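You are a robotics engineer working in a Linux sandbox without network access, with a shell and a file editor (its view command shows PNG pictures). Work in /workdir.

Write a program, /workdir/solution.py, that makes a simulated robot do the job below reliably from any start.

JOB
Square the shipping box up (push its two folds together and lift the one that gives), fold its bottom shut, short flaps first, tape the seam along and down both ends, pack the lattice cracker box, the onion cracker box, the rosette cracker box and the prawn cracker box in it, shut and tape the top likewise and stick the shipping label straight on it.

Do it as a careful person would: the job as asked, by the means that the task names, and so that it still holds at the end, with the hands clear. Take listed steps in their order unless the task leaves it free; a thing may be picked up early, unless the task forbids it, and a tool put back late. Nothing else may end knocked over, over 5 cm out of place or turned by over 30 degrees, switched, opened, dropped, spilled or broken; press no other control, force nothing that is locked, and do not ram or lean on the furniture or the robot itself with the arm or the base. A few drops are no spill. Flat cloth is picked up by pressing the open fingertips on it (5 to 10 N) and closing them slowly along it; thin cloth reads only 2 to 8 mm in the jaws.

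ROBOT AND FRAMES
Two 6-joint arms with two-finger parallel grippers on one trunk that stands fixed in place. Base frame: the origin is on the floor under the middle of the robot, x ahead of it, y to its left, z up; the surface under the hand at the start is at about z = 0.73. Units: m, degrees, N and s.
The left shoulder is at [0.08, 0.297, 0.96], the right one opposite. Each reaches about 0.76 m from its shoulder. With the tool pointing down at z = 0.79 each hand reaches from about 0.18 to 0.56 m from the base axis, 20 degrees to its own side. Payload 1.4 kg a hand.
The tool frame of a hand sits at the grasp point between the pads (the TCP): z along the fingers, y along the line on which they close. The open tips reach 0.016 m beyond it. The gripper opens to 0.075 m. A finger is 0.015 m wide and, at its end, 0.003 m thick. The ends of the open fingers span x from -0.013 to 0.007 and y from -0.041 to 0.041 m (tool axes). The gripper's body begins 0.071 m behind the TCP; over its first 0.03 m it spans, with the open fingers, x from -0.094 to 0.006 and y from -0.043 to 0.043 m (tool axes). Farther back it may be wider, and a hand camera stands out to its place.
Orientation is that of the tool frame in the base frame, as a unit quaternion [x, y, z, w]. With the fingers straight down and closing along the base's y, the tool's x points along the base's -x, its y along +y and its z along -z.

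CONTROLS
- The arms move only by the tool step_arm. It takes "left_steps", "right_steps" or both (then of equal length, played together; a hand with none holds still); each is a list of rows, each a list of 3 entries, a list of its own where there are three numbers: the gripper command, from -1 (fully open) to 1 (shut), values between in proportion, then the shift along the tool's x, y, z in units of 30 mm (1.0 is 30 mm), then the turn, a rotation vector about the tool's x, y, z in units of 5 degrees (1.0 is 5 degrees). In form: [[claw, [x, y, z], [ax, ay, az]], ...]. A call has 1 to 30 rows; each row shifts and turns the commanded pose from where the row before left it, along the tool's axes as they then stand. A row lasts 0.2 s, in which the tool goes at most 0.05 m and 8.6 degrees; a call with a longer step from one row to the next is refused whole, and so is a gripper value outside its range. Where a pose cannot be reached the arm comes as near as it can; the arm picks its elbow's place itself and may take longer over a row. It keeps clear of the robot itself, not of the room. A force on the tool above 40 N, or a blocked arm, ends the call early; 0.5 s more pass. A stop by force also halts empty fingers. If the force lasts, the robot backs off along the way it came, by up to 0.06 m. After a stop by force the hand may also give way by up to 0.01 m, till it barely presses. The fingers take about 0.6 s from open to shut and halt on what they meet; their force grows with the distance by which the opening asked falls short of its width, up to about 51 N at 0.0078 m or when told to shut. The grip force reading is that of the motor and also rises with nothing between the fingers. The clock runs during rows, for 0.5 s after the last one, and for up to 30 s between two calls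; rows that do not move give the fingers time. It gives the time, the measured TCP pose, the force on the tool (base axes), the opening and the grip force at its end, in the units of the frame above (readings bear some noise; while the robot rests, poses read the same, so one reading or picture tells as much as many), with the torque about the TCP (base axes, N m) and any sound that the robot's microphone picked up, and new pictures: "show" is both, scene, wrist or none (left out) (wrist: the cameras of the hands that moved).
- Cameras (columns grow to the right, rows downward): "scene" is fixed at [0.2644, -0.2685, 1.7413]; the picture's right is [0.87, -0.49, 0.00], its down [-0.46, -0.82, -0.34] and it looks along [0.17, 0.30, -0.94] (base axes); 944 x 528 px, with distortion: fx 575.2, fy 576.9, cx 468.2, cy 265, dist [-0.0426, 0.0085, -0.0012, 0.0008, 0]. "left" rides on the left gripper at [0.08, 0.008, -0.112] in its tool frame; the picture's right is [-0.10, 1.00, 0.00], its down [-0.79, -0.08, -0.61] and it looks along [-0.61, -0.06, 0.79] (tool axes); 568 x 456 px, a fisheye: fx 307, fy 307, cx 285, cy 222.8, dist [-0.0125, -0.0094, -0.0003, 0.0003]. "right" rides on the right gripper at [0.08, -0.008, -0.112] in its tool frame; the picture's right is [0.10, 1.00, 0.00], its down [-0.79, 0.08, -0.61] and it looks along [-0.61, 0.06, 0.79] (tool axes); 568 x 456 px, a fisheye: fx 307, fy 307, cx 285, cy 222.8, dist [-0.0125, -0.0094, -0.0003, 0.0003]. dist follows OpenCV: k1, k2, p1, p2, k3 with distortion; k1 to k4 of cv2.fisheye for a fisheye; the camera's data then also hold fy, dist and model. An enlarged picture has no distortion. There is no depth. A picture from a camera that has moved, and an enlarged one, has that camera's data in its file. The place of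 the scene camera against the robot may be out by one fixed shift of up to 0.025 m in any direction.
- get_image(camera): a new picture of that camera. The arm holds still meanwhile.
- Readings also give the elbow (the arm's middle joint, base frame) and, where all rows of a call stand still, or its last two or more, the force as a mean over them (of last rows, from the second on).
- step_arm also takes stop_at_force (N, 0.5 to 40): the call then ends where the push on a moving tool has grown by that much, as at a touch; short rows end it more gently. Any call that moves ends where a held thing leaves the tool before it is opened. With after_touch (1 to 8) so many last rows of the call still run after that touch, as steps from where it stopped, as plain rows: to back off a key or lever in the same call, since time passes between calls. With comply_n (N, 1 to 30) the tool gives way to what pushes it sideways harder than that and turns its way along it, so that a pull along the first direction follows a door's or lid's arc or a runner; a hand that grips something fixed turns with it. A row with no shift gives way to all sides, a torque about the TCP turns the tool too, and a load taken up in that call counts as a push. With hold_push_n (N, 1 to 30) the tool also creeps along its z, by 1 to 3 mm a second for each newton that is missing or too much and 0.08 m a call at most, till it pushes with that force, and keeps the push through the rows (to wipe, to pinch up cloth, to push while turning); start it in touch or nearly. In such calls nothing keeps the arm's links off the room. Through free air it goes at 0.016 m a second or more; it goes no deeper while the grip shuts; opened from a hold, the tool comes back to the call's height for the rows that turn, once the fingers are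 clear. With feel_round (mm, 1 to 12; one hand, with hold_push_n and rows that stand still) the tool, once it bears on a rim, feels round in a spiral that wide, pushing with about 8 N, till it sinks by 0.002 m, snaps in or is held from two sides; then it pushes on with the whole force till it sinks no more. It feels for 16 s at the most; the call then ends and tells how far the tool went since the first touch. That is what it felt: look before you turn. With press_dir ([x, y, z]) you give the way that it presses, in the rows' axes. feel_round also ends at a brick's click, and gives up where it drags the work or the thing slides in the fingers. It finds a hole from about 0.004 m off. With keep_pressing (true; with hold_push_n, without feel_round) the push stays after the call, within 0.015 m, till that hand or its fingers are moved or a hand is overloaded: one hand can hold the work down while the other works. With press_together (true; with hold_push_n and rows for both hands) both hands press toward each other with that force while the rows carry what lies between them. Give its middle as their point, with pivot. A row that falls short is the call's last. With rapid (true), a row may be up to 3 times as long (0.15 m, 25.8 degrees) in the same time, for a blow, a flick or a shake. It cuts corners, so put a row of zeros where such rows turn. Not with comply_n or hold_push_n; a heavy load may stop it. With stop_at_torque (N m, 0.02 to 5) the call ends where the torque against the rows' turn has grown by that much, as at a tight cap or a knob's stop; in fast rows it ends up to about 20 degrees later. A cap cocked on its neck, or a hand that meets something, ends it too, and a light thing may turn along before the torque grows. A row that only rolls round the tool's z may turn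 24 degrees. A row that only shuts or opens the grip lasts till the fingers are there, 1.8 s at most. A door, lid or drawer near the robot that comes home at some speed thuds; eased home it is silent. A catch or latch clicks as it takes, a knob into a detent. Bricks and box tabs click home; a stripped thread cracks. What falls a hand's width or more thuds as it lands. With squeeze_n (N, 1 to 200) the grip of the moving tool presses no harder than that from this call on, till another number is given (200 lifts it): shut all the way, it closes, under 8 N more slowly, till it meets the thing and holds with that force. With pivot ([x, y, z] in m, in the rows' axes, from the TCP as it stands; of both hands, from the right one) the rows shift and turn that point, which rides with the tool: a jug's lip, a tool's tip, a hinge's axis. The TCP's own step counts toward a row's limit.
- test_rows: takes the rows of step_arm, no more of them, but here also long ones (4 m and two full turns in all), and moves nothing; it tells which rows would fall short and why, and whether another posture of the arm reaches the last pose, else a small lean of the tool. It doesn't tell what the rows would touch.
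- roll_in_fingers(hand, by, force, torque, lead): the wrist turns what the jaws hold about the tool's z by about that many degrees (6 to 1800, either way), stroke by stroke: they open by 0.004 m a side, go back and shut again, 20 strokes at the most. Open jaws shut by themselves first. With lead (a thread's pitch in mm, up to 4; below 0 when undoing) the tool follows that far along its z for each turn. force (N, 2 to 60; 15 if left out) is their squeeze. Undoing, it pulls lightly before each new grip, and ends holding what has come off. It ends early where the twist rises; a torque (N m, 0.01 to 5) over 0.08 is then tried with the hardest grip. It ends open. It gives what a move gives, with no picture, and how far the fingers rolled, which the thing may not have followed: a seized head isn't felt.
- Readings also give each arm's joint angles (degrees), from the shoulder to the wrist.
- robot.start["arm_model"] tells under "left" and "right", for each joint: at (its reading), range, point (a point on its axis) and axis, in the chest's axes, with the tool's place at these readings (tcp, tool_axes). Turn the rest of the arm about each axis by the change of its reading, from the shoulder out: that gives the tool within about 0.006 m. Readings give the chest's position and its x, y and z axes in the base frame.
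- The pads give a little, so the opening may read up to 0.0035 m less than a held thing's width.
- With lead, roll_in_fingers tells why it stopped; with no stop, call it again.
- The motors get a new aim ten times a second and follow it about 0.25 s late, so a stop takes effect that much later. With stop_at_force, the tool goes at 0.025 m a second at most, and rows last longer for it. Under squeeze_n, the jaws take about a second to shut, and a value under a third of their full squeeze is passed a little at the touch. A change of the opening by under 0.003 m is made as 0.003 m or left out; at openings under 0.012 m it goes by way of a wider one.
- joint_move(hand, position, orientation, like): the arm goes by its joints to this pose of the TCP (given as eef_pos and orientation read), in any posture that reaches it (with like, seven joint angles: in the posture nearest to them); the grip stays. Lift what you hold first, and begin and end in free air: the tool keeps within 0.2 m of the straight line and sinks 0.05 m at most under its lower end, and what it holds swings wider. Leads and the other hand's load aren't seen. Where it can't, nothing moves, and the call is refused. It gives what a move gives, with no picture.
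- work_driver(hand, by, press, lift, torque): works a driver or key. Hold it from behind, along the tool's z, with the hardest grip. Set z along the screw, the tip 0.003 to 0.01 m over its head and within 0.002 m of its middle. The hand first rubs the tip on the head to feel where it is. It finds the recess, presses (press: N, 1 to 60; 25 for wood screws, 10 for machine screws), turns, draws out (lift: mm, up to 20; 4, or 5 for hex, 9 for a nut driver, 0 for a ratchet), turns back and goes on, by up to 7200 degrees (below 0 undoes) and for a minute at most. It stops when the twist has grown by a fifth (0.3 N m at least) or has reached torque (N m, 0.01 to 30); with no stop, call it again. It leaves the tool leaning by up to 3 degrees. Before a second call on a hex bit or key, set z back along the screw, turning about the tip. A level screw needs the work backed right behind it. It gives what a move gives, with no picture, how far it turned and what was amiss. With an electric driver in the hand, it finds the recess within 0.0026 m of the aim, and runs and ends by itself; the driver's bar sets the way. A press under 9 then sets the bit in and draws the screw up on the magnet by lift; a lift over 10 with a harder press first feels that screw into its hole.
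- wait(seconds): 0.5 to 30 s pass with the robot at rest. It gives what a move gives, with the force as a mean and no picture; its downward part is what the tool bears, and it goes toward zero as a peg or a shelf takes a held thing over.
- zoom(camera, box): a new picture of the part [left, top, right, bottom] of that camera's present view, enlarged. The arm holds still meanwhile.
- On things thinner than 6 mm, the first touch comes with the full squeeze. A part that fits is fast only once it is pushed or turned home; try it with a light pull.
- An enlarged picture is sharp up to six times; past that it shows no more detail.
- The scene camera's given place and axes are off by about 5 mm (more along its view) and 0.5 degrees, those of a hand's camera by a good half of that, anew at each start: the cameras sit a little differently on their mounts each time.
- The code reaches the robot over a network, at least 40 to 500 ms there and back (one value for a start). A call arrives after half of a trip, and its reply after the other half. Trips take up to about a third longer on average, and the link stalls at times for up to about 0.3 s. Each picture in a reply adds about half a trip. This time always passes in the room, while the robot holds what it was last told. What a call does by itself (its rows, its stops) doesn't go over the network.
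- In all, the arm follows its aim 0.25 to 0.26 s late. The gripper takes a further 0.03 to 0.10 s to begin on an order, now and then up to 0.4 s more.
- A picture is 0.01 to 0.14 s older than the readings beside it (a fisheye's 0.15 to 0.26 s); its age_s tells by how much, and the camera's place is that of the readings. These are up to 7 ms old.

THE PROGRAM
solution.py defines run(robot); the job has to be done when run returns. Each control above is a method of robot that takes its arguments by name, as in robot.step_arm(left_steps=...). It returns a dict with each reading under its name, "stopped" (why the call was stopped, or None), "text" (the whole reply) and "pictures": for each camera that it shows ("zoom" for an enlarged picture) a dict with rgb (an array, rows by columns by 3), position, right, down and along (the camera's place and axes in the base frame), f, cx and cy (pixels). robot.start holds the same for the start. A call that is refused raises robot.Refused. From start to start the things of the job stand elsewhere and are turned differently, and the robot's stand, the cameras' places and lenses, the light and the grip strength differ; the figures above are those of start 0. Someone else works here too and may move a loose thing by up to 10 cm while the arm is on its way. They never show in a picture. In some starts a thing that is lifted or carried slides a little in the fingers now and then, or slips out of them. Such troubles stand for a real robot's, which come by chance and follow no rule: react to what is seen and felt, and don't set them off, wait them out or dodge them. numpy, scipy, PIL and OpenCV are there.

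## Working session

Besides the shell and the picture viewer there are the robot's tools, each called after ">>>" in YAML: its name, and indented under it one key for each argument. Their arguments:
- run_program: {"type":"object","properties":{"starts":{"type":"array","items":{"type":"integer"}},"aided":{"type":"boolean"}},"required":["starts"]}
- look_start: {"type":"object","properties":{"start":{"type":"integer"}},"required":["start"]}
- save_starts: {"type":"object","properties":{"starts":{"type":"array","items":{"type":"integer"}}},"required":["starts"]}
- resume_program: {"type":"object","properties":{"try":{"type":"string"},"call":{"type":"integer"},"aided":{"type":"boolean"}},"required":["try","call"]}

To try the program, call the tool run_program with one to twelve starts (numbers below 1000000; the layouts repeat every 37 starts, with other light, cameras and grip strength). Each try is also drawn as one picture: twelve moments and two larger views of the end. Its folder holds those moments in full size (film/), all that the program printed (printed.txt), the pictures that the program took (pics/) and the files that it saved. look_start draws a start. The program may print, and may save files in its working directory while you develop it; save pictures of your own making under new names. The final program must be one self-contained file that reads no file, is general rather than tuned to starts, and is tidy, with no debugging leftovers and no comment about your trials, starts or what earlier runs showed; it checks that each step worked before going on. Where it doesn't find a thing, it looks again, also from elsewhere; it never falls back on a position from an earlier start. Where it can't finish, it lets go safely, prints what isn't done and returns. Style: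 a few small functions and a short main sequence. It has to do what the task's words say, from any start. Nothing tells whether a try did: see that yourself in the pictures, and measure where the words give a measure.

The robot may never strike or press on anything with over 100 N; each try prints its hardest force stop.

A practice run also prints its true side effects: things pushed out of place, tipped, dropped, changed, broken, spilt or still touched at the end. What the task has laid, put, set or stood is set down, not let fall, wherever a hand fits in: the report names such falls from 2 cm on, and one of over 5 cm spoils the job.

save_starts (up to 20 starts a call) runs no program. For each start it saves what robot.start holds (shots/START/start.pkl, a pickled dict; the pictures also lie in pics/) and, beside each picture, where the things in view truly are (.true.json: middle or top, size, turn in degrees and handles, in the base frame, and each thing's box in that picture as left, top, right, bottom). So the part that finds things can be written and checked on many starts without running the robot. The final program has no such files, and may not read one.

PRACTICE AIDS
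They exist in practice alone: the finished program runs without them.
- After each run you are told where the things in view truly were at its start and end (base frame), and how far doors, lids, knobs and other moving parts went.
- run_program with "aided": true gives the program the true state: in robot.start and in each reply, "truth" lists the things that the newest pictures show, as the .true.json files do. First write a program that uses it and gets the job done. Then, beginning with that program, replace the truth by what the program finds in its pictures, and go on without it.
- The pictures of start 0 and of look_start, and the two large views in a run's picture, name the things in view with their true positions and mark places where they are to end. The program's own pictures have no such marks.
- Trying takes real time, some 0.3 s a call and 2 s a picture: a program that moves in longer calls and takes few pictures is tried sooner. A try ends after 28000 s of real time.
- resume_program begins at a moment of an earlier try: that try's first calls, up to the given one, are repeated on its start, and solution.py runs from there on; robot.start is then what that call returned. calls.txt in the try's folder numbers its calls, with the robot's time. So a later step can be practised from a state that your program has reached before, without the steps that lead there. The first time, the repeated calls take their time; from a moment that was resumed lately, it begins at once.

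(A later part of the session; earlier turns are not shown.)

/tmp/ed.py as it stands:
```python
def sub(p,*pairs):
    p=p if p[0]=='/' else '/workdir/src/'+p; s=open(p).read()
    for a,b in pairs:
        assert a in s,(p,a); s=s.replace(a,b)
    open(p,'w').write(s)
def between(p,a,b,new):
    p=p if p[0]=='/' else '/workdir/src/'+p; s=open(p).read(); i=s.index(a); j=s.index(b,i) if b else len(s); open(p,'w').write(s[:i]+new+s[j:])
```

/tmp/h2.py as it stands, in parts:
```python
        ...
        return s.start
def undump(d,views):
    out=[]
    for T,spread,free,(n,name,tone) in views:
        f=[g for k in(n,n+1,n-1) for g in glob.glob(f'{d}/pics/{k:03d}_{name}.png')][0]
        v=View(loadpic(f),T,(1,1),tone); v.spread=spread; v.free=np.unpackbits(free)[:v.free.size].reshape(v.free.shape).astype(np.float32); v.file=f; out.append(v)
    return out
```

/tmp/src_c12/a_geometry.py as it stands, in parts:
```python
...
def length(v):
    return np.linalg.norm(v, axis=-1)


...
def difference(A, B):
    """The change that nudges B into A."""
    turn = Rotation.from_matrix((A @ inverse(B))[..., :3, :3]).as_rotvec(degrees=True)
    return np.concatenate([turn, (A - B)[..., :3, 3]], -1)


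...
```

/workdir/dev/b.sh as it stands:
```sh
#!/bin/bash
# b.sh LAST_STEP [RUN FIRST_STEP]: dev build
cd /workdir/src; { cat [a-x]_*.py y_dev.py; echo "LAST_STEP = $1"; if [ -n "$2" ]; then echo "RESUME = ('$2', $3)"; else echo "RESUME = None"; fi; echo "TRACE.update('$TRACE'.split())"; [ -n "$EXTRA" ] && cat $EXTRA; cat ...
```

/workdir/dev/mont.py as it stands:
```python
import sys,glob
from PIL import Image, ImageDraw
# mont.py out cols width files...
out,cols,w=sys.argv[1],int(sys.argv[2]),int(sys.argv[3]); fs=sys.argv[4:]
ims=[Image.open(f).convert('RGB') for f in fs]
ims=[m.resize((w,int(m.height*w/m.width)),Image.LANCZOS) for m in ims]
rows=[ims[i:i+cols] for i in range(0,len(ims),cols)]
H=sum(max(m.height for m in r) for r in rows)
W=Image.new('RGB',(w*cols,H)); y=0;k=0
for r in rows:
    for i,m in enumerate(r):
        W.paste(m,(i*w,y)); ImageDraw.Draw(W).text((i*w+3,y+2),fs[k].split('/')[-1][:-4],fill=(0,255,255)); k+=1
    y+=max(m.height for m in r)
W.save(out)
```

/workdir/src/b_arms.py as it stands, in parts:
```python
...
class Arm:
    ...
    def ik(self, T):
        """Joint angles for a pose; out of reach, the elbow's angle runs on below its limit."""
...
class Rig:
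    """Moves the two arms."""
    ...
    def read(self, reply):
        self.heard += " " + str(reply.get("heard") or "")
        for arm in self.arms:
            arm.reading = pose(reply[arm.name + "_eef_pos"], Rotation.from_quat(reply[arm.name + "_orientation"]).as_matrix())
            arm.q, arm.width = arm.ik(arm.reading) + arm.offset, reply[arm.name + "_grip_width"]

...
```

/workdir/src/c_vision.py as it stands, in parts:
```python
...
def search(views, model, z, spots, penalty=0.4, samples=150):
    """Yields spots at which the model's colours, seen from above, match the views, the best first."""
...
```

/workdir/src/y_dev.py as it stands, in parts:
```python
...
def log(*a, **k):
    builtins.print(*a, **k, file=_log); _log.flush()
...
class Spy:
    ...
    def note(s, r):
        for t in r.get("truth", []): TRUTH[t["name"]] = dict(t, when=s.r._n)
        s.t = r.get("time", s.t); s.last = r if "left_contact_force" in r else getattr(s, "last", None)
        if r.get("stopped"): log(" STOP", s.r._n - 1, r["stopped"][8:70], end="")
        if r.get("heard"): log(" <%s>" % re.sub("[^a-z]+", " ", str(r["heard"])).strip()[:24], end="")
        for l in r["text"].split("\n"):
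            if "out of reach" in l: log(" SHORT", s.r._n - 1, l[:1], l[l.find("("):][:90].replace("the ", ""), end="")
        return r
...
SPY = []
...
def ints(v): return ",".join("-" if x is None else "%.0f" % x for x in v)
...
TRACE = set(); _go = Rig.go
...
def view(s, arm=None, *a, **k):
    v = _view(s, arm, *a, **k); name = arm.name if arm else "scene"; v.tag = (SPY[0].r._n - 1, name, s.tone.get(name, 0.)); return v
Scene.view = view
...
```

>>> run_program:
  starts: [14,30,4,15,33,29]
  aided: true

```text
start 14: the program ran to its end; ended at 788 s after 507 calls; force stops 0; side effects: none; picture: runs/094_start14/film.png
truly, at the start (base frame, m): shipping box middle [0.48, -0.026, 0.732], turned -87.0 degrees; lattice cracker box middle [0.447, 0.266, 0.749], turned -25.0 degrees; shipping box inside top [0.435, -0.028, 0.813], turned -87.0 degrees; onion cracker box middle [0.454, 0.383, 0.749], turned 80.0 degrees; rosette cracker box middle [0.506, 0.158, 0.749], turned 129.0 degrees; prawn cracker box middle [0.551, 0.394, 0.749], turned 77.0 degrees; shipping label middle [0.66, 0.126, 0.805], turned -100.0 degrees; shipping box left bottom flap middle [0.391, 0.0, 0.738], turned to 0.0 degrees (shut 90.0, open 0.0); shipping box front bottom flap middle [0.388, -0.03, 0.732], turned to 0.0 degrees (shut 90.0, open 0.0); shipping box back bottom flap middle [0.396, -0.19, 0.741], turned to 0.0 degrees (shut 90.0, open 0.0); shipping box left wall middle [0.478, 0.004, 0.738], turned to 2.0 degrees (shut 90.0, open 0.0); shipping box back wall middle [0.487, -0.186, 0.741], turned to 178.0 degrees (shut 90.0, open 0.0); shipping box left top flap middle [0.566, 0.008, 0.738], turned to 0.0 degrees (shut 90.0, open 0.0); shipping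 box front top flap middle [0.571, -0.022, 0.732], turned to 0.0 degrees (shut 90.0, open 0.0); shipping box back top flap middle [0.578, -0.182, 0.741], turned to 0.0 degrees (shut 90.0, open 0.0); label feeder middle [0.685, 0.122, 0.767], turned -100.0 degrees
truly, at the end (base frame, m): shipping box middle [0.473, -0.178, 0.861], turned -16.0 degrees; lattice cracker box middle [0.446, 0.268, 0.749], turned -24.0 degrees; shipping box inside top [0.496, -0.1, 0.906], turned -16.0 degrees; onion cracker box middle [0.454, 0.383, 0.749], turned 80.0 degrees; rosette cracker box middle [0.499, 0.192, 0.749], turned 121.0 degrees; prawn cracker box middle [0.551, 0.394, 0.749], turned 77.0 degrees; shipping label middle [0.66, 0.126, 0.805], turned -100.0 degrees; shipping box front bottom flap middle [0.484, -0.139, 0.912], turned to 90.1 degrees (shut 90.0, open 0.0); shipping box front top flap middle [0.473, -0.178, 0.77], turned to 0.5 degrees (shut 90.0, open 0.0); shipping box left bottom flap middle [0.425, -0.078, 0.908], turned to 89.8 degrees (shut 90.0, open 0.0); red tape gun middle [0.462, -0.653, 0.759], turned 20.0 degrees; shipping box left wall middle [0.386, -0.068, 0.861], turned to 92.0 degrees (shut 90.0, open 0.0); shipping box right bottom flap middle [0.561, -0.12, 0.908], turned to 89.8 degrees (shut 90.0, open 0.0); shipping box back wall middle [0.513, -0.02, 0.861], turned to 88.0 degrees (shut 90.0, open 0.0); shipping box back bottom flap middle [0.502, -0.059, 0.912], turned to 90.0 degrees (shut 90.0, open 0.0); shipping box left top flap middle [0.386, -0.068, 0.774], turned to 0.9 degrees (shut 90.0, open 0.0)
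truly, parts that move: shipping box left bottom flap turns from 90 (shut) to 0 (open) degrees: 0 at the start, -1.9 to 166.5 on the way, 89.8 at the end; shipping box front bottom flap turns from 90 (shut) to 0 (open) degrees: 0 at the start, -2.9 to 90.3 on the way, 90.1 at the end; shipping box back bottom flap turns from 90 (shut) to 0 (open) degrees: 0 at the start, -6.8 to 90.3 on the way, 90 at the end; shipping box left wall turns from 90 (shut) to 0 (open) degrees: 2 at the start, 2 to 108.6 on the way, 92 at the end; shipping box back wall turns from 90 (shut) to 0 (open) degrees: 178 at the start, 71.4 to 178 on the way, 88 at the end; shipping box left top flap turns from 90 (shut) to 0 (open) degrees: 0 at the start, -1 to 1.4 on the way, 0.9 at the end; shipping box front top flap turns from 90 (shut) to 0 (open) degrees: 0 at the start, -2.8 to 2 on the way, 0.5 at the end; shipping box back top flap turns from 90 (shut) to 0 (open) degrees: 0 at the start, -1.5 to 3 on the way, 0.4 at the end

start 30: the program ran to its end; ended at 508 s after 325 calls; force stops 1, the hardest at 40 N; side effects: order carton back bottom is still touched; order carton front bottom is still touched; picture: runs/094_start30/film.png
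truly, at the start (base frame, m): shipping box middle [0.473, -0.025, 0.732], turned -73.0 degrees; lattice cracker box middle [0.424, 0.193, 0.749], turned 140.0 degrees; shipping box inside top [0.431, -0.038, 0.813], turned -73.0 degrees; onion cracker box middle [0.501, 0.312, 0.749], turned 82.0 degrees; rosette cracker box middle [0.667, 0.297, 0.749], turned 84.0 degrees; prawn cracker box middle [0.538, 0.159, 0.749], turned -76.0 degrees; shipping label middle [0.671, 0.152, 0.805], turned -70.0 degrees; shipping box left bottom flap middle [0.381, -0.022, 0.738], turned to 0.0 degrees (shut 90.0, open 0.0); shipping box front bottom flap middle [0.386, -0.052, 0.732], turned to 0.0 degrees (shut 90.0, open 0.0); shipping box left wall middle [0.465, 0.004, 0.738], turned to 2.0 degrees (shut 90.0, open 0.0); shipping box back bottom flap middle [0.432, -0.205, 0.741], turned to 0.0 degrees (shut 90.0, open 0.0); shipping box left top flap middle [0.548, 0.029, 0.738], turned to 0.0 degrees (shut 90.0, open 0.0); shipping box back wall middle [0.519, -0.178, 0.741], turned to 178.0 degrees (shut 90.0, open 0.0); shipping box front top flap middle [0.561, 0.001, 0.732], turned to 0.0 degrees (shut 90.0, open 0.0); shipping box back top flap middle [0.607, -0.152, 0.741], turned to 0.0 degrees (shut 90.0, open 0.0); label feeder middle [0.696, 0.161, 0.767], turned -70.0 degrees
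truly, at the end (base frame, m): shipping box middle [0.434, -0.183, 0.861], turned -33.0 degrees; lattice cracker box middle [0.424, 0.193, 0.749], turned 140.0 degrees; shipping box inside top [0.479, -0.115, 0.906], turned -33.0 degrees; onion cracker box middle [0.501, 0.312, 0.749], turned 82.0 degrees; rosette cracker box middle [0.667, 0.297, 0.749], turned 84.0 degrees; prawn cracker box middle [0.536, 0.162, 0.749], turned -79.0 degrees; shipping label middle [0.671, 0.152, 0.805], turned -70.0 degrees; shipping box left bottom flap middle [0.422, -0.079, 0.908], turned to 89.6 degrees (shut 90.0, open 0.0); shipping box front bottom flap middle [0.455, -0.152, 0.928], turned to 67.4 degrees (shut 90.0, open 0.0); shipping box back bottom flap middle [0.509, -0.081, 0.929], turned to 66.0 degrees (shut 90.0, open 0.0); shipping box left wall middle [0.389, -0.055, 0.861], turned to 87.6 degrees (shut 90.0, open 0.0); shipping box right bottom flap middle [0.542, -0.155, 0.908], turned to 89.8 degrees (shut 90.0, open 0.0); shipping box back wall middle [0.53, -0.05, 0.861], turned to 92.4 degrees (shut 90.0, open 0.0); shipping box left top flap middle [0.389, -0.055, 0.774], turned to -0.5 degrees (shut 90.0, open 0.0); shipping box right wall middle [0.575, -0.179, 0.861], turned to 87.6 degrees (shut 90.0, open 0.0); shipping box front top flap middle [0.434, -0.183, 0.77], turned to 0.1 degrees (shut 90.0, open 0.0)
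truly, parts that move: shipping box left bottom flap turns from 90 (shut) to 0 (open) degrees: 0 at the start, -1.6 to 168.3 on the way, 89.6 at the end; shipping box front bottom flap turns from 90 (shut) to 0 (open) degrees: 0 at the start, -3.8 to 90.3 on the way, 67.4 at the end; shipping box left wall turns from 90 (shut) to 0 (open) degrees: 2 at the start, 2 to 111.6 on the way, 87.6 at the end; shipping box back bottom flap turns from 90 (shut) to 0 (open) degrees: 0 at the start, -5 to 83.1 on the way, 66 at the end; shipping box left top flap turns from 90 (shut) to 0 (open) degrees: 0 at the start, -0.7 to 0 on the way, -0.5 at the end; shipping box back wall turns from 90 (shut) to 0 (open) degrees: 178 at the start, 68.4 to 178 on the way, 92.4 at the end; shipping box front top flap turns from 90 (shut) to 0 (open) degrees: 0 at the start, -5.9 to 3.2 on the way, 0.1 at the end; shipping box back top flap turns from 90 (shut) to 0 (open) degrees: 0 at the start, -1 to 4.9 on the way, 0.1 at the end

start 4: the program ran to its end; ended at 614 s after 379 calls; force stops 0; side effects: none; picture: runs/094_start4/film.png
truly, at the start (base frame, m): shipping box middle [0.415, -0.058, 0.732], turned -75.0 degrees; lattice cracker box middle [0.433, 0.164, 0.749], turned -99.0 degrees; shipping box inside top [0.372, -0.07, 0.813], turned -75.0 degrees; onion cracker box middle [0.453, 0.389, 0.749], turned -52.0 degrees; rosette cracker box middle [0.537, 0.143, 0.749], turned -73.0 degrees; prawn cracker box middle [0.607, 0.312, 0.749], turned -49.0 degrees; shipping label middle [0.648, 0.145, 0.805], turned -66.0 degrees; shipping box left bottom flap middle [0.323, -0.052, 0.738], turned to 0.0 degrees (shut 90.0, open 0.0); shipping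 box front bottom flap middle [0.327, -0.083, 0.732], turned to 0.0 degrees (shut 90.0, open 0.0); shipping box left wall middle [0.407, -0.029, 0.738], turned to 2.0 degrees (shut 90.0, open 0.0); shipping box back bottom flap middle [0.369, -0.237, 0.741], turned to 0.0 degrees (shut 90.0, open 0.0); shipping box left top flap middle [0.491, -0.006, 0.738], turned to 0.0 degrees (shut 90.0, open 0.0); shipping box front top flap middle [0.503, -0.034, 0.732], turned to 0.0 degrees (shut 90.0, open 0.0); shipping box back wall middle [0.457, -0.212, 0.741], turned to 178.0 degrees (shut 90.0, open 0.0); label feeder middle [0.672, 0.156, 0.767], turned -66.0 degrees; shipping box back top flap middle [0.546, -0.188, 0.741], turned to 0.0 degrees (shut 90.0, open 0.0)
truly, at the end (base frame, m): shipping box middle [0.415, -0.204, 0.861], turned -35.0 degrees; lattice cracker box middle [0.433, 0.164, 0.749], turned -99.0 degrees; shipping box inside top [0.462, -0.137, 0.906], turned -35.0 degrees; onion cracker box middle [0.453, 0.389, 0.749], turned -52.0 degrees; rosette cracker box middle [0.538, 0.151, 0.749], turned -75.0 degrees; prawn cracker box middle [0.607, 0.312, 0.749], turned -49.0 degrees; shipping label middle [0.648, 0.145, 0.805], turned -66.0 degrees; shipping box left wall middle [0.373, -0.075, 0.861], turned to 87.6 degrees (shut 90.0, open 0.0); shipping box left bottom flap middle [0.406, -0.099, 0.909], turned to 89.2 degrees (shut 90.0, open 0.0)
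truly, parts that move: shipping box left bottom flap turns from 90 (shut) to 0 (open) degrees: 0 at the start, -4.6 to 167 on the way, 89.2 at the end; shipping box front bottom flap turns from 90 (shut) to 0 (open) degrees: 0 at the start, -2.7 to 90.4 on the way, 53.3 at the end; shipping box left wall turns from 90 (shut) to 0 (open) degrees: 2 at the start, 2 to 111.9 on the way, 87.6 at the end; shipping box back bottom flap turns from 90 (shut) to 0 (open) degrees: 0 at the start, -7.8 to 90.3 on the way, 53.3 at the end; shipping box left top flap turns from 90 (shut) to 0 (open) degrees: 0 at the start, -1.4 to 0 on the way, -1 at the end; shipping box front top flap turns from 90 (shut) to 0 (open) degrees: 0 at the start, -3.3 to 10.3 on the way, 1.8 at the end; shipping box back wall turns from 90 (shut) to 0 (open) degrees: 178 at the start, 68.1 to 178 on the way, 92.4 at the end; shipping box back top flap turns from 90 (shut) to 0 (open) degrees: 0 at the start, -0.6 to 3.2 on the way, -0.5 at the end

start 15: the program ran to its end; ended at 925 s after 516 calls; force stops 0; side effects: none; picture: runs/094_start15/film.png
truly, at the start (base frame, m): shipping box middle [0.473, -0.002, 0.732], turned -88.0 degrees; lattice cracker box middle [0.382, 0.182, 0.749], turned 95.0 degrees; shipping box inside top [0.429, -0.004, 0.813], turned -88.0 degrees; onion cracker box middle [0.488, 0.34, 0.749], turned -69.0 degrees; rosette cracker box middle [0.491, 0.228, 0.749], turned -176.0 degrees; prawn cracker box middle [0.614, 0.409, 0.749], turned 23.0 degrees; shipping label middle [0.641, 0.232, 0.805], turned -110.0 degrees; shipping box left bottom flap middle [0.385, 0.025, 0.738], turned to 0.0 degrees (shut 90.0, open 0.0);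 shipping box front bottom flap middle [0.382, -0.005, 0.732], turned to 0.0 degrees (shut 90.0, open 0.0); shipping box back bottom flap middle [0.388, -0.165, 0.741], turned to 0.0 degrees (shut 90.0, open 0.0); shipping box left wall middle [0.472, 0.028, 0.738], turned to 2.0 degrees (shut 90.0, open 0.0); shipping box back wall middle [0.48, -0.162, 0.741], turned to 178.0 degrees (shut 90.0, open 0.0); shipping box left top flap middle [0.56, 0.032, 0.738], turned to 0.0 degrees (shut 90.0, open 0.0); shipping box front top flap middle [0.565, 0.002, 0.732], turned to 0.0 degrees (shut 90.0, open 0.0); shipping box back top flap middle [0.571, -0.158, 0.741], turned to 0.0 degrees (shut 90.0, open 0.0); label feeder middle [0.665, 0.223, 0.767], turned -110.0 degrees
truly, at the end (base frame, m): shipping box middle [0.404, -0.161, 0.861], turned -25.0 degrees; lattice cracker box middle [0.377, 0.198, 0.749], turned 101.0 degrees; shipping box inside top [0.439, -0.087, 0.906], turned -25.0 degrees; onion cracker box middle [0.488, 0.34, 0.749], turned -69.0 degrees; rosette cracker box middle [0.491, 0.229, 0.749], turned -175.0 degrees; prawn cracker box middle [0.614, 0.409, 0.749], turned 23.0 degrees; shipping label middle [0.641, 0.232, 0.805], turned -110.0 degrees; red tape gun middle [0.435, -0.608, 0.759], turned 19.0 degrees; shipping box front bottom flap middle [0.421, -0.124, 0.912], turned to 90.2 degrees (shut 90.0, open 0.0); shipping box front top flap middle [0.405, -0.16, 0.77], turned to 0.9 degrees (shut 90.0, open 0.0); shipping box left wall middle [0.335, -0.038, 0.861], turned to 92.0 degrees (shut 90.0, open 0.0); shipping box back wall middle [0.468, -0.01, 0.861], turned to 88.0 degrees (shut 90.0, open 0.0); shipping box left bottom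 flap middle [0.372, -0.054, 0.908], turned to 89.9 degrees (shut 90.0, open 0.0); shipping box back bottom flap middle [0.451, -0.047, 0.912], turned to 90.0 degrees (shut 90.0, open 0.0); shipping box right bottom flap middle [0.5, -0.117, 0.906], turned to 93.6 degrees (shut 90.0, open 0.0); shipping box left top flap middle [0.335, -0.038, 0.774], turned to -0.6 degrees (shut 90.0, open 0.0)
truly, parts that move: shipping box left bottom flap turns from 90 (shut) to 0 (open) degrees: 0 at the start, -1.8 to 169.2 on the way, 89.9 at the end; shipping box front bottom flap turns from 90 (shut) to 0 (open) degrees: 0 at the start, -4.2 to 90.4 on the way, 90.2 at the end; shipping box back bottom flap turns from 90 (shut) to 0 (open) degrees: 0 at the start, -5.2 to 90.3 on the way, 90 at the end; shipping box left wall turns from 90 (shut) to 0 (open) degrees: 2 at the start, 2 to 109.5 on the way, 92 at the end; shipping box back wall turns from 90 (shut) to 0 (open) degrees: 178 at the start, 70.5 to 178 on the way, 88 at the end; shipping box left top flap turns from 90 (shut) to 0 (open) degrees: 0 at the start, -0.9 to 0 on the way, -0.6 at the end; shipping box front top flap turns from 90 (shut) to 0 (open) degrees: 0 at the start, -5.4 to 3.3 on the way, 0.9 at the end; shipping box back top flap turns from 90 (shut) to 0 (open) degrees: 0 at the start, -1.1 to 2.1 on the way, 0.8 at the end

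start 33: the program ran to its end; ended at 541 s after 360 calls; force stops 0; side effects: order carton left is still touched; picture: runs/094_start33/film.png
truly, at the start (base frame, m): shipping box middle [0.488, -0.08, 0.732], turned -106.0 degrees; lattice cracker box middle [0.364, 0.268, 0.749], turned 88.0 degrees; shipping box inside top [0.446, -0.069, 0.813], turned -106.0 degrees; onion cracker box middle [0.469, 0.29, 0.749], turned -7.0 degrees; rosette cracker box middle [0.56, 0.147, 0.749], turned -116.0 degrees; prawn cracker box middle [0.447, 0.376, 0.749], turned 14.0 degrees; shipping label middle [0.602, 0.307, 0.805], turned -87.0 degrees; shipping box left bottom flap middle [0.412, -0.028, 0.738], turned to 0.0 degrees (shut 90.0, open 0.0); shipping box front bottom flap middle [0.4, -0.056, 0.732], turned to 0.0 degrees (shut 90.0, open 0.0); shipping box back bottom flap middle [0.358, -0.21, 0.741], turned to 0.0 degrees (shut 90.0, open 0.0); label feeder middle [0.628, 0.308, 0.767], turned -87.0 degrees; shipping box left wall middle [0.497, -0.051, 0.738], turned to 2.0 degrees (shut 90.0, open 0.0); shipping box back wall middle [0.446, -0.235, 0.741], turned to 178.0 degrees (shut 90.0, open 0.0); shipping box left top flap middle [0.581, -0.075, 0.738], turned to 0.0 degrees (shut 90.0, open 0.0); shipping box front top flap middle [0.576, -0.105, 0.732], turned to 0.0 degrees (shut 90.0, open 0.0); shipping box back top flap middle [0.534, -0.259, 0.741], turned to 0.0 degrees (shut 90.0, open 0.0)
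truly, at the end (base frame, m): shipping box middle [0.266, -0.032, 0.861], turned -20.0 degrees; lattice cracker box middle [0.364, 0.268, 0.749], turned 88.0 degrees; shipping box inside top [0.292, 0.045, 0.906], turned -20.0 degrees; onion cracker box middle [0.469, 0.29, 0.749], turned -7.0 degrees; rosette cracker box middle [0.56, 0.148, 0.749], turned -116.0 degrees; prawn cracker box middle [0.447, 0.376, 0.749], turned 14.0 degrees; shipping label middle [0.602, 0.307, 0.805], turned -87.0 degrees; red tape gun middle [0.529, -0.637, 0.759], turned 26.0 degrees; shipping box back bottom flap middle [0.315, 0.093, 0.941], turned to 44.3 degrees (shut 90.0, open 0.0); shipping box back wall middle [0.327, 0.12, 0.862], turned to 92.4 degrees (shut 90.0, open 0.0); shipping box left bottom flap middle [0.227, 0.066, 0.906], turned to 90.1 degrees (shut 90.0, open 0.0); shipping box left wall middle [0.191, 0.081, 0.859], turned to 87.6 degrees (shut 90.0, open 0.0); shipping box back top flap middle [0.329, 0.12, 0.771], turned to 0.1 degrees (shut 90.0, open 0.0); shipping box right bottom flap middle [0.363, 0.022, 0.91], turned to 89.7 degrees (shut 90.0, open 0.0); shipping box front bottom flap middle [0.275, -0.001, 0.936], turned to 53.2 degrees (shut 90.0, open 0.0); shipping box left top flap middle [0.192, 0.082, 0.771], turned to -0.7 degrees (shut 90.0, open 0.0)
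truly, parts that move: shipping box left bottom flap turns from 90 (shut) to 0 (open) degrees: 0 at the start, -3.2 to 169.4 on the way, 90.1 at the end; shipping box front bottom flap turns from 90 (shut) to 0 (open) degrees: 0 at the start, -3.8 to 90.3 on the way, 53.2 at the end; shipping box back bottom flap turns from 90 (shut) to 0 (open) degrees: 0 at the start, -5.9 to 83.5 on the way, 44.3 at the end; shipping box left wall turns from 90 (shut) to 0 (open) degrees: 2 at the start, 2 to 111.7 on the way, 87.6 at the end; shipping box back wall turns from 90 (shut) to 0 (open) degrees: 178 at the start, 68.3 to 178 on the way, 92.4 at the end; shipping box left top flap turns from 90 (shut) to 0 (open) degrees: 0 at the start, -1.1 to 0.3 on the way, -0.7 at the end; shipping box front top flap turns from 90 (shut) to 0 (open) degrees: 0 at the start, -1.9 to 2.6 on the way, 1 at the end; shipping box back top flap turns from 90 (shut) to 0 (open) degrees: 0 at the start, -1.1 to 3.1 on the way, 0.1 at the end

start 29: the program ran to its end; ended at 568 s after 366 calls; force stops 0; side effects: order carton is still touched; order carton front bottom is still touched; picture: runs/094_start29/film.png
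truly, at the start (base frame, m): lattice cracker box middle [0.44, 0.127, 0.749], turned 135.0 degrees; shipping box inside top [0.463, -0.121, 0.813], turned -88.0 degrees; onion cracker box middle [0.45, 0.325, 0.749], turned -159.0 degrees; rosette cracker box middle [0.584, 0.082, 0.749], turned 151.0 degrees; prawn cracker box middle [0.558, 0.2, 0.749], turned 20.0 degrees; shipping label middle [0.729, 0.07, 0.805], turned -122.0 degrees; shipping box left bottom flap middle [0.419, -0.092, 0.738], turned to 0.0 degrees (shut 90.0, open 0.0); shipping box front bottom flap middle [0.417, -0.123, 0.732], turned to 0.0 degrees (shut 90.0, open 0.0); shipping box left wall middle [0.507, -0.089, 0.738], turned to 2.0 degrees (shut 90.0, open 0.0); shipping box back bottom flap middle [0.423, -0.282, 0.741], turned to 0.0 degrees (shut 90.0, open 0.0); shipping box left top flap middle [0.594, -0.085, 0.738], turned to 0.0 degrees (shut 90.0, open 0.0); shipping box back wall middle [0.515, -0.279, 0.741], turned to 178.0 degrees (shut 90.0, open 0.0); shipping box front top flap middle [0.599, -0.115, 0.732], turned to 0.0 degrees (shut 90.0, open 0.0); shipping box back top flap middle [0.606, -0.275, 0.741], turned to 0.0 degrees (shut 90.0, open 0.0)
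truly, at the end (base frame, m): shipping box middle [0.245, -0.049, 0.804], turned -57.0 degrees; lattice cracker box middle [0.436, 0.147, 0.749], turned 135.0 degrees; onion cracker box middle [0.45, 0.325, 0.749], turned -159.0 degrees; rosette cracker box middle [0.59, 0.077, 0.749], turned 149.0 degrees; prawn cracker box middle [0.57, 0.185, 0.757], turned -6.0 degrees; shipping label middle [0.729, 0.07, 0.805], turned -122.0 degrees; red tape gun middle [0.529, -0.574, 0.759], turned 24.0 degrees; shipping box back bottom flap middle [0.278, 0.041, 0.926], turned to 46.4 degrees (shut 90.0, open 0.0); shipping box back wall middle [0.345, 0.057, 0.878], turned to 90.8 degrees (shut 90.0, open 0.0); shipping box left bottom flap middle [0.23, 0.06, 0.848], turned to 87.9 degrees (shut 90.0, open 0.0); shipping box left wall middle [0.24, 0.089, 0.792], turned to 89.2 degrees (shut 90.0, open 0.0); shipping box back top flap middle [0.403, 0.055, 0.808], turned to -2.6 degrees (shut 90.0, open 0.0); shipping box left top flap middle [0.291, 0.09, 0.722], turned to -10.3 degrees (shut 90.0, open 0.0); shipping box front bottom flap middle [0.218, -0.024, 0.877], turned to 52.8 degrees (shut 90.0, open 0.0); shipping box right bottom flap middle [0.303, -0.047, 0.907], turned to 93.7 degrees (shut 90.0, open 0.0); shipping box right wall middle [0.351, -0.08, 0.89], turned to 89.2 degrees (shut 90.0, open 0.0)
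truly, parts that move: shipping box left bottom flap turns from 90 (shut) to 0 (open) degrees: 0 at the start, -1.5 to 167.2 on the way, 87.9 at the end; shipping box front bottom flap turns from 90 (shut) to 0 (open) degrees: 0 at the start, -3.8 to 90.3 on the way, 52.8 at the end; shipping box left wall turns from 90 (shut) to 0 (open) degrees: 2 at the start, 2 to 110.1 on the way, 89.2 at the end; shipping box back bottom flap turns from 90 (shut) to 0 (open) degrees: 0 at the start, -6.6 to 84.5 on the way, 46.4 at the end; shipping box left top flap turns from 90 (shut) to 0 (open) degrees: 0 at the start, -18.1 to 2.6 on the way, -10.3 at the end; shipping box back wall turns from 90 (shut) to 0 (open) degrees: 178 at the start, 69.9 to 178 on the way, 90.8 at the end; shipping box front top flap turns from 90 (shut) to 0 (open) degrees: 0 at the start, -3.5 to 5.7 on the way, -0.3 at the end; shipping box back top flap turns from 90 (shut) to 0 (open) degrees: 0 at the start, -8.3 to 2.6 on the way, -2.6 at the end
```

```bash
cd /workdir; for s in 14 30 4 15 33 29; do echo "--- $s"; grep -v "^  #" runs/094_start$s/log.txt | sed -n '2p' | cut -c1-200;  grep -v "^  #" runs/094_start$s/log.txt | tail -n 7 | cut -c1-260; done
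```

```text
--- 14
 tab (0.658,-0.129,-2); fla -8,-6/-1; lea ; lab -4,-7/-1; gun -14,7/-6; lat 0,-2/-1; oni 2,-2/-1; ros -2,-6/-1; pra 2,-3/-1;
 #475 slide (0.407,-0.086,-17) mv1 93[90,90,90,92] 85 T92[90,90,90,90] e-7,-3,-0/-1 l-1,-1,-1 r0,2,-0 
 #483 slide (0.490,-0.101,-16) mv3 93[90,90,90,92] 88 T92[90,90,90,90] e-7,-4,-0/-2 l-1,-4,0 r-0,4,-0 
 #487 slide (0.489,-0.101,-16) mv1 93[90,90,90,92] 88 T92[90,90,90,90] e-8,-4,-0/-1 l0,-2,-1 r-1,3,-1 
 #492 hang_on_e (0.490,-0.105,-16) mv3 92[90,90,90,92] 83 T92[90,90,90,90] e-8,-8,-0/-1 l0,-1,1 r1,3,2 
 #506 hang_on_e (0.485,-0.106,-18) mv31 92[90,90,90,91] 68/93 T92[90,90,90,90] e-8,-7,-0/-2 l-0,-1,1 r1,1,1 
 #506 EXC Trouble('the box would not tip over') turn_over:1688 check:26

--- 30
 tab (0.660,-0.120,-0); fla -1,2/-1; lea ; lab 0,2/-0; gun 3,1/-0; lat 2,3/-1; oni 2,4/-0; ros 8,3/-178; pra 2,3/-0;
== 3 fold_long_flaps #211 t=349 spot (0.464,-0.124,-40) 15
 #220 fold_long (0.470,-0.118,-39) mv8 89[92,89,-1,61] 75 T88[88,90,-1,62] e2,1,-1/-1 l2,1,-0 r0,0,0 
 #251 fold_long (0.481,-0.115,-37) mv12 92[92,89,90,33] 80 T92[90,90,90,33] e1,2,-0/1 l0,-1,-3 r-2,3,2  STOP 261 in row 8 (left hand): the arm was blocked (hand on something o STOP 262 in row 10 (left hand): the arm was blocked (hand on something 
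 #266 fold_long (0.483,-0.116,-33) mv2 89[90,90,83,82] 80 T88[90,90,81,79] e1,0,-0/0 l2,-0,-2 r-0,2,1 
== 4 tape_seam #266 t=416 gun 4,-0/0; gun 0,-3/-0; gun 1,-3/0; STOP 295 in row 2 (right hand): the force on the tool passed its limit  gun False; gun 0,-3/1; gun 0,-1/1; gun -1,-2/1;
 #324 EXC Trouble('the right hand got no grip on the tape gun') tape_seam:1631 take_gun:1538

--- 4
 tab (0.688,-0.103,2); fla 19,10/2; lea ; lab 10,18/2; gun 33,16/2; lat 9,9/1; oni 2,13/1; ros 11,13/1; pra 7,17/-1;
== 3 fold_long_flaps #206 t=324 spot (0.464,-0.124,-40) 15
 #215 fold_long (0.467,-0.114,-39) mv10 88[97,94,-2,56] 71 T88[88,95,-1,55] e19,12,-5/2 l0,-1,-2 r-0,0,-1 
 #247 fold_long (0.484,-0.112,-35) mv17 92[97,94,90,29] 87 T92[90,95,90,29] e20,11,-0/2 l-1,-2,-2 r-2,3,1 
 #264 fold_long (0.482,-0.115,-36) mv4 92[90,90,91,91] 84 T92[90,94,90,90] e19,10,-0/2 l2,-1,1 r-1,3,-1 
== 4 tape_seam #264 t=388 gun 35,13/2; gun 39,9/2; gun 41,8/2; STOP 298 in row 5 (right hand): the held thing left the tool; the comma <thud> gun False; gun False; gun False; gun False; gun False; gun False;
 #378 EXC Trouble('the gun was not found') tape_seam:1634 put_gun:1551 recheck:846 seek:975

--- 15
 tab (0.665,-0.054,1); fla 5,13/1; lea ; lab -4,19/1; gun 17,8/2; lat -2,11/1; oni -5,16/2; ros -3,13/1; pra -8,20/3;
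 #475 slide (0.490,-0.099,-17) mv1 92[90,90,90,92] 86 T92[90,94,90,90] e5,12,-0/1 l-0,-4,-1 r1,3,0 
 #480 hang_on_e (0.491,-0.097,-17) mv2 92[90,90,90,91] 86 T92[90,94,90,90] e6,13,-0/1 l0,-3,2 r-1,2,2 
 #495 hang_on_e (0.480,-0.095,-19) mv25 92[90,90,90,91] 74/79 T92[90,94,90,90] e5,12,-0/1 l0,-1,2 r1,0,1  spot (0.488,-0.100,-20) 13
 #501 hang_on_e (0.482,-0.094,-19) mv2 92[90,90,90,91] 87 T92[90,94,90,90] e7,13,-0/1 l0,-2,2 r-2,2,0 
 #515 hang_on_e (0.441,-0.073,-23) mv24 93[90,90,89,91] 71/82 T92[90,94,90,90] e5,12,-0/2 l1,-1,-0 r2,1,1 
 #515 EXC Trouble('the box would not tip over') turn_over:1688 check:26

--- 33
 tab (0.661,-0.137,-2); fla -6,-12/-1; lea ; lab 6,-13/-1; gun -9,-12/-1; lat 5,-6/-2; oni 7,-9/-2; ros 3,-12/-2; pra 9,-7/-1;
 #217 fold_long (0.468,-0.112,-39) mv12 88[92,91,-4,60] 71 T88[90,90,1,58] e-4,-12,-5/-1 l1,-0,-2 r-0,0,0 
 #249 fold_long (0.479,-0.110,-36) mv11 91[91,91,89,32] 84 T92[90,90,90,32] e-3,-12,-0/-1 l-0,-1,-2 r-2,3,2  STOP 259 in row 8 (left hand): the arm was blocked (hand on something o
 #263 fold_long (0.484,-0.111,-35) mv5 89[90,90,83,83] 80 T88[90,90,83,81] e-3,-13,-0/-1 l1,-2,-2 r-0,3,1 
== 4 tape_seam #263 t=383 gun -10,-15/-1; SHORT 279 r (row 1: arm can't take that pose from this posture; short by 0.0 m and 4.0 degrees) gun -17,-12/-2; gun -18,-11/-2; gun -18,-12/-2;
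 #359 tape_seam (0.484,-0.111,-35) mv0 89[90,90,83,83] 0/13 T88[90,90,53,44] e188,-155,-0/-16 l0,-0,0 FAILED
 #359 EXC Trouble('the box is not where it should be') tape_seam:1635 look:1963 look:1156

--- 29
 tab (0.721,-0.181,-1); fla 3,-8/-1; lea ; lab 8,-12/-1; gun -1,-8/-1; lat 10,-6/-2; oni 14,-3/-2; ros 9,-11/-1; pra 13,-7/-0;
 #221 fold_long (0.506,-0.085,-45) mv16 88[90,95,-4,59] 73 T88[93,95,-0,59] e7,-8,-6/-1 l-1,-1,-3 r1,0,1 
 #254 fold_long (0.533,-0.083,-41) mv26 92[90,95,90,34] 96 T92[90,95,90,34] e6,-8,-0/-1 l-4,-2,-2 r-1,4,1  STOP 265 in row 8 (left hand): the arm was blocked (hand on something o
 #269 fold_long (0.542,-0.087,-39) mv10 91[90,90,94,93] 63 T88[89,95,61,68] e11,-11,-0/-2 l-3,-2,-2 r-1,1,-1 
== 4 tape_seam #269 t=400 gun 0,-8/-1; gun False; gun -10,6/-7; SHORT 288 r (row 20: arm can't take that pose from this posture; short by 0.002 m and 3.0 degrees) gun -4,-7/-1; gun -4,-7/-1;
 #365 tape_seam (0.542,-0.087,-39) mv0 91[90,90,94,93] 0/13 T89[88,94,53,46] e246,-91,20/10 l0,-0,-0 FAILED
 #365 EXC Trouble('the box is not where it should be') tape_seam:1635 look:1963 look:1156
```

```bash
cd /workdir; grep -h "^==" runs/094_start{33,30,29,4,14,15}/log.txt | cut -c1-32 | tr '\n' ';'; echo; sed -n '252,264p' runs/094_start33/calls.txt | cut -c1-150; ls runs/094_start33/pics | awk -F_ '$1>=245 && $1<=266' | grep png | tr '\n' ' ';  ls runs/094_start4/pics | awk -F_ '$1>=285 && $1<=320' | grep png | tr '\n' ' '; ls runs/094_start30/pics | awk -F_ '$1>=285 && $1<=325' | grep png | tr '\n' ' '
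```

```text
== 0 unfold #57 t=88 spot (0.500;== 1 stand_up #94 t=168 spot (0.;== 2 fold_short_flaps #115 t=204;== 3 fold_long_flaps #208 t=324 ;== 4 tape_seam #263 t=383 gun -1;== 0 unfold #57 t=95 spot (0.512;== 1 stand_up #99 t=187 spot (0.;== 2 fold_short_flaps #120 t=222;== 3 fold_long_flaps #211 t=349 ;== 4 tape_seam #266 t=416 gun 4,;== 0 unfold #57 t=91 spot (0.500;== 1 stand_up #74 t=156 spot (0.;== 2 fold_short_flaps #96 t=192;== 3 fold_long_flaps #212 t=338 ;== 4 tape_seam #269 t=400 gun 0,;== 0 unfold #57 t=91 spot (0.488;== 1 stand_up #90 t=170 spot (0.;== 2 fold_short_flaps #111 t=203;== 3 fold_long_flaps #206 t=324 ;== 4 tape_seam #264 t=388 gun 35;== 0 unfold #58 t=90 spot (0.500;== 1 stand_up #98 t=175 spot (0.;== 2 fold_short_flaps #117 t=207;== 3 fold_long_flaps #207 t=327 ;== 4 tape_seam #264 t=389 gun -9;== 5 turn_over #353 t=540 spot (;== 0 unfold #57 t=106 spot (0.50;== 1 stand_up #94 t=200 spot (0.;== 2 fold_short_flaps #115 t=239;== 3 fold_long_flaps #209 t=387 ;== 4 tape_seam #271 t=468 gun 17;== 5 turn_over #357 t=642 spot (;
252 373.7 s step_arm
253 374.4 s step_arm
254 375.4 s step_arm
255 376.2 s step_arm
256 377.4 s step_arm
257 378.1 s step_arm
258 380.8 s step_arm
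259 383.4 s step_arm
260 383.5 s get_image
261 383.6 s get_image
262 383.7 s get_image
263 387.9 s step_arm
264 387.9 s get_image
285_scene.png 286_left.png 287_right.png 289_scene.png 290_left.png 291_right.png 303_scene.png 304_left.png 305_right.png 308_scene.png 309_left.png 310_right.png 286_scene.png 287_left.png 288_right.png 290_scene.png 291_left.png 292_right.png 306_scene.png 307_left.png 308_right.png 311_scene.png 312_left.png 313_right.png 323_scene.png 324_left.png 325_right.png 
```

```bash
cd /workdir; ls runs/094_start33/pics | grep png | tr '\n' ' ' | cut -c1-1500; echo; grep -c . runs/094_start33/calls.txt; grep get_image runs/094_start33/calls.txt | awk '{printf $1" "}'; head -3 runs/094_start33/calls.txt; cat runs/094_start33/printed.txt | head
```

```text
000_left.png 000_right.png 000_scene.png 007_left.png 008_scene.png 011_left.png 015_left.png 016_scene.png 019_left.png 023_left.png 024_scene.png 027_left.png 031_left.png 032_scene.png 037_right.png 038_scene.png 042_right.png 046_right.png 047_scene.png 051_right.png 056_right.png 057_scene.png 061_right.png 065_right.png 066_scene.png 069_scene.png 073_scene.png 074_left.png 075_right.png 082_scene.png 083_right.png 085_scene.png 086_right.png 088_scene.png 089_right.png 091_scene.png 092_right.png 095_scene.png 096_left.png 097_right.png 098_scene.png 099_scene.png 100_scene.png 101_scene.png 102_scene.png 103_scene.png 104_scene.png 105_scene.png 106_scene.png 107_left.png 108_right.png 114_scene.png 115_right.png 130_scene.png 131_left.png 132_right.png 134_scene.png 135_left.png 136_right.png 146_scene.png 147_left.png 148_right.png 159_scene.png 160_left.png 161_right.png 164_scene.png 165_scene.png 166_scene.png 167_scene.png 168_scene.png 169_scene.png 170_left.png 171_right.png 172_scene.png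 173_scene.png 174_scene.png 180_scene.png 181_left.png 182_right.png 184_scene.png 185_left.png 186_right.png 196_scene.png 197_scene.png 198_scene.png 199_scene.png 200_scene.png 201_scene.png 202_left.png 203_right.png 204_scene.png 205_scene.png 206_scene.png 207_scene.png 210_scene.png 211_left.png 212_right.png 214_scene.png 215_left.png 216_right.png 227_scene.png 228_left.png 235_scene.png 236_left.png 237_right.png 268_scene.png 269_left.png 270_right.png 282_scene.pn

359
5 6 9 12 13 16 19 20 23 26 27 31 32 35 38 39 42 45 46 50 53 54 56 59 60 61 67 68 70 71 73 74 76 77 80 81 82 91 92 93 98 99 112 113 114 116 117 118 127 128 129 139 140 141 149 150 151 160 161 162 164 165 166 180 181 182 189 190 191 193 194 195 206 207 214 215 216 246 247 248 260 261 262 264 265 266 280 281 282 286 287 288 354 355 356 357 358 359 1 3.0 s step_arm
2 8.4 s step_arm
3 13.9 s step_arm
```

```bash
cd /workdir; cat runs/094_start33/pics/268_scene.json | cut -c1-600; echo; ls runs/094_start33/film; python3 dev/mont.py pics/a.png 3 620 runs/094_start33/pics/{268_scene,269_left,270_right,282_scene,283_left,284_right}.png
```

```text
{"position": [0.3371, -0.1118, 1.762], "right": [0.8097, -0.5868, 0.0], "down": [-0.5678, -0.7835, -0.2524], "along": [0.1481, 0.2043, -0.9676], "f": 520.2, "cx": 468.2, "cy": 265.0, "fy": 521.6, "dist": [-0.0426, 0.0085, -0.0012, 0.0008, 0], "model": "radial", "age_s": 0.079}

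00_0s.png
01_73s.png
02_139s.png
03_208s.png
04_251s.png
05_290s.png
06_295s.png
07_335s.png
08_388s.png
09_450s.png
10_532s.png
11_541s.png
```

View /workdir/pics/a.png

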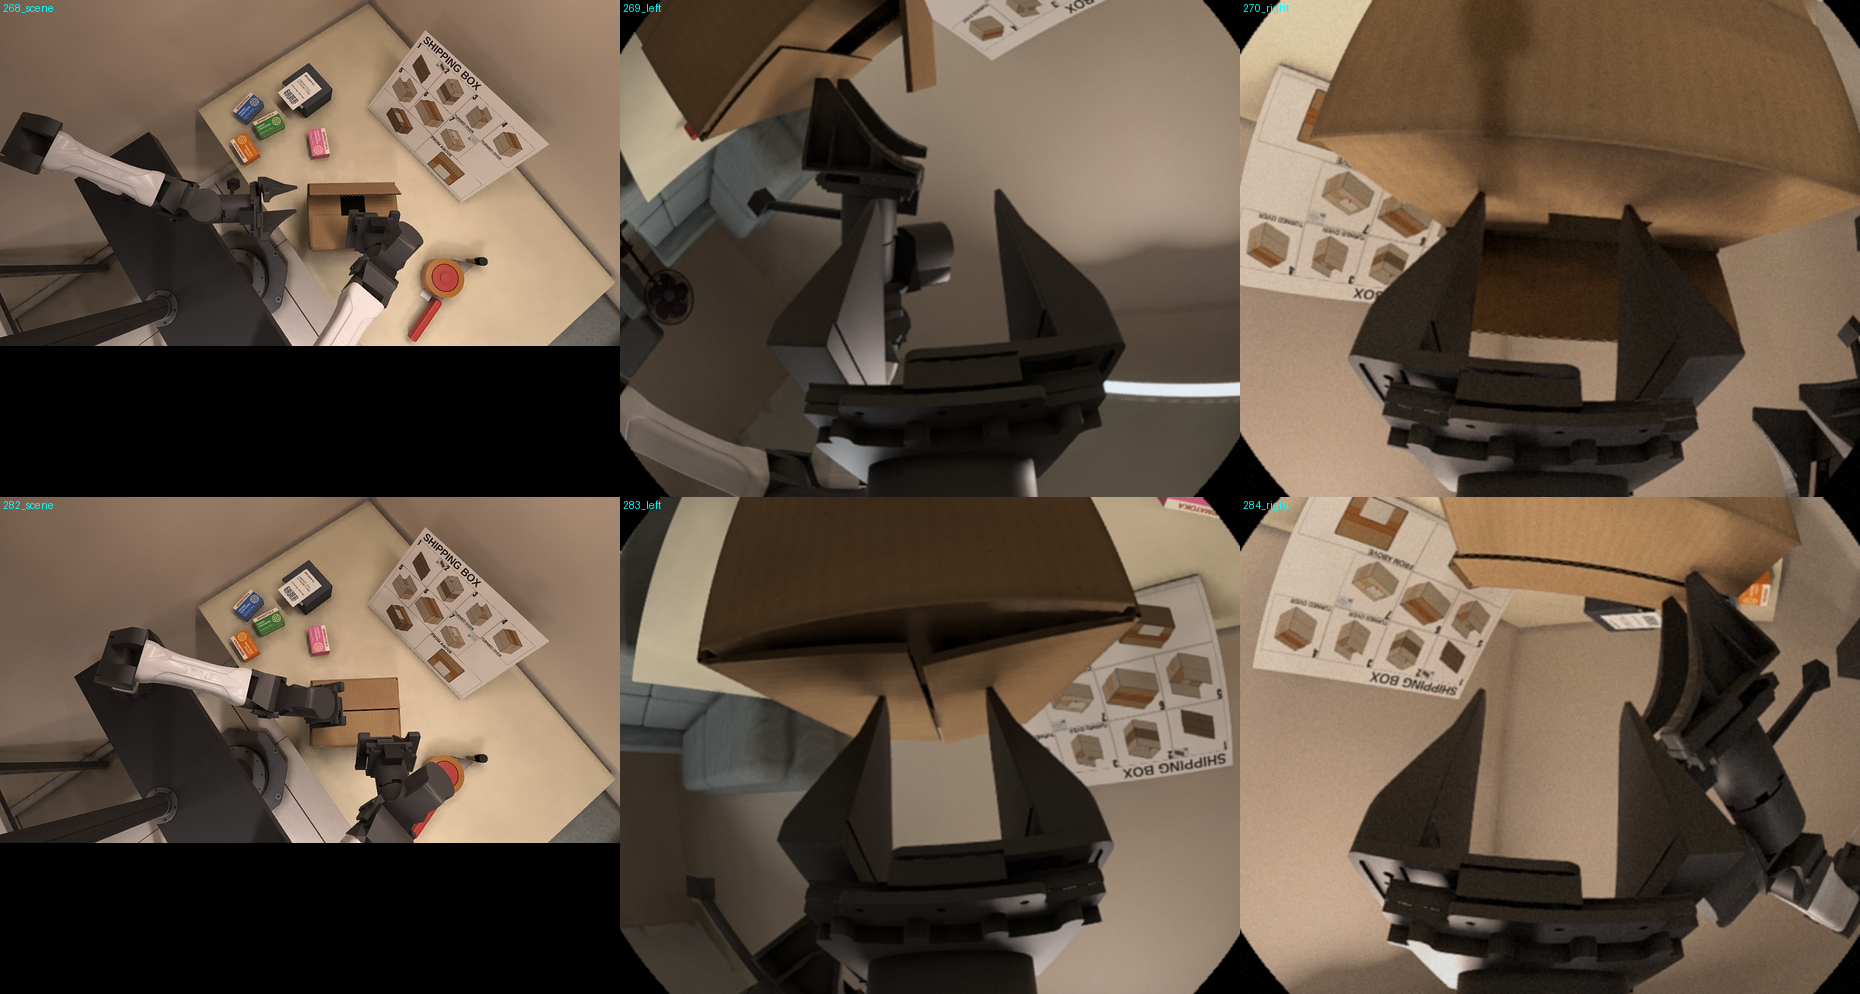

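```bash
cd /workdir; python3 - <<'E'
exec(open('/tmp/ed.py').read())
sub('y_dev.py',
('''        if r.get("stopped"): log(" STOP", s.r._n - 1, r["stopped"][8:70], end="")''','''        if r.get("stopped"): log(" STOP", s.r._n - 1, r["stopped"][3:70], end="")'''),
('''v.tag = (SPY[0].r._n - 1, name, s.tone.get(name, 0.)); return v''','''v.tag = (int(v.picture["rgb"][::7, ::7].sum()), name, s.tone.get(name, 0.)); return v
_send = Rig.send
def send(s, ways, options):
    stopped = _send(s, ways, options); row = int(re.search(r"row (\\d+)", stopped).group(1)) - 1 if stopped and "row" in stopped else -1
    for arm, way in ways.items():
        d = difference(way[min(row, len(way) - 1)], arm.reading)
        if length(d[3:]) > 0.06 or stopped: log(" [%s gap%.0f/%.0f q%s f%.0f]" % (arm.name[0], length(d[3:]) * 1000, length(d[:3]), ints(arm.ik(way[min(row, len(way) - 1)]) - arm.ik(arm.reading)), length(np.array(SPY[0].last[arm.name + "_contact_force"]))), end="")
    if stopped and "TEXT" in TRACE: log(stopped)
    return stopped
Rig.send = send'''))
sub('/tmp/h2.py',("        f=[g for k in(n,n+1,n-1) for g in glob.glob(f'{d}/pics/{k:03d}_{name}.png')][0]",
"        f=hashed(d)[n]"),("def undump","HS={}\ndef hashed(d):\n    if d not in HS: HS[d]={int(np.array(Image.open(g).convert('RGB'))[::7,::7].sum()):g for g in glob.glob(d+'/pics/*.png')}\n    return HS[d]\ndef undump"))
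E
TRACE="fold_long_flaps TEXT" dev/b.sh 3 094 3
```

```text
(no output)
```

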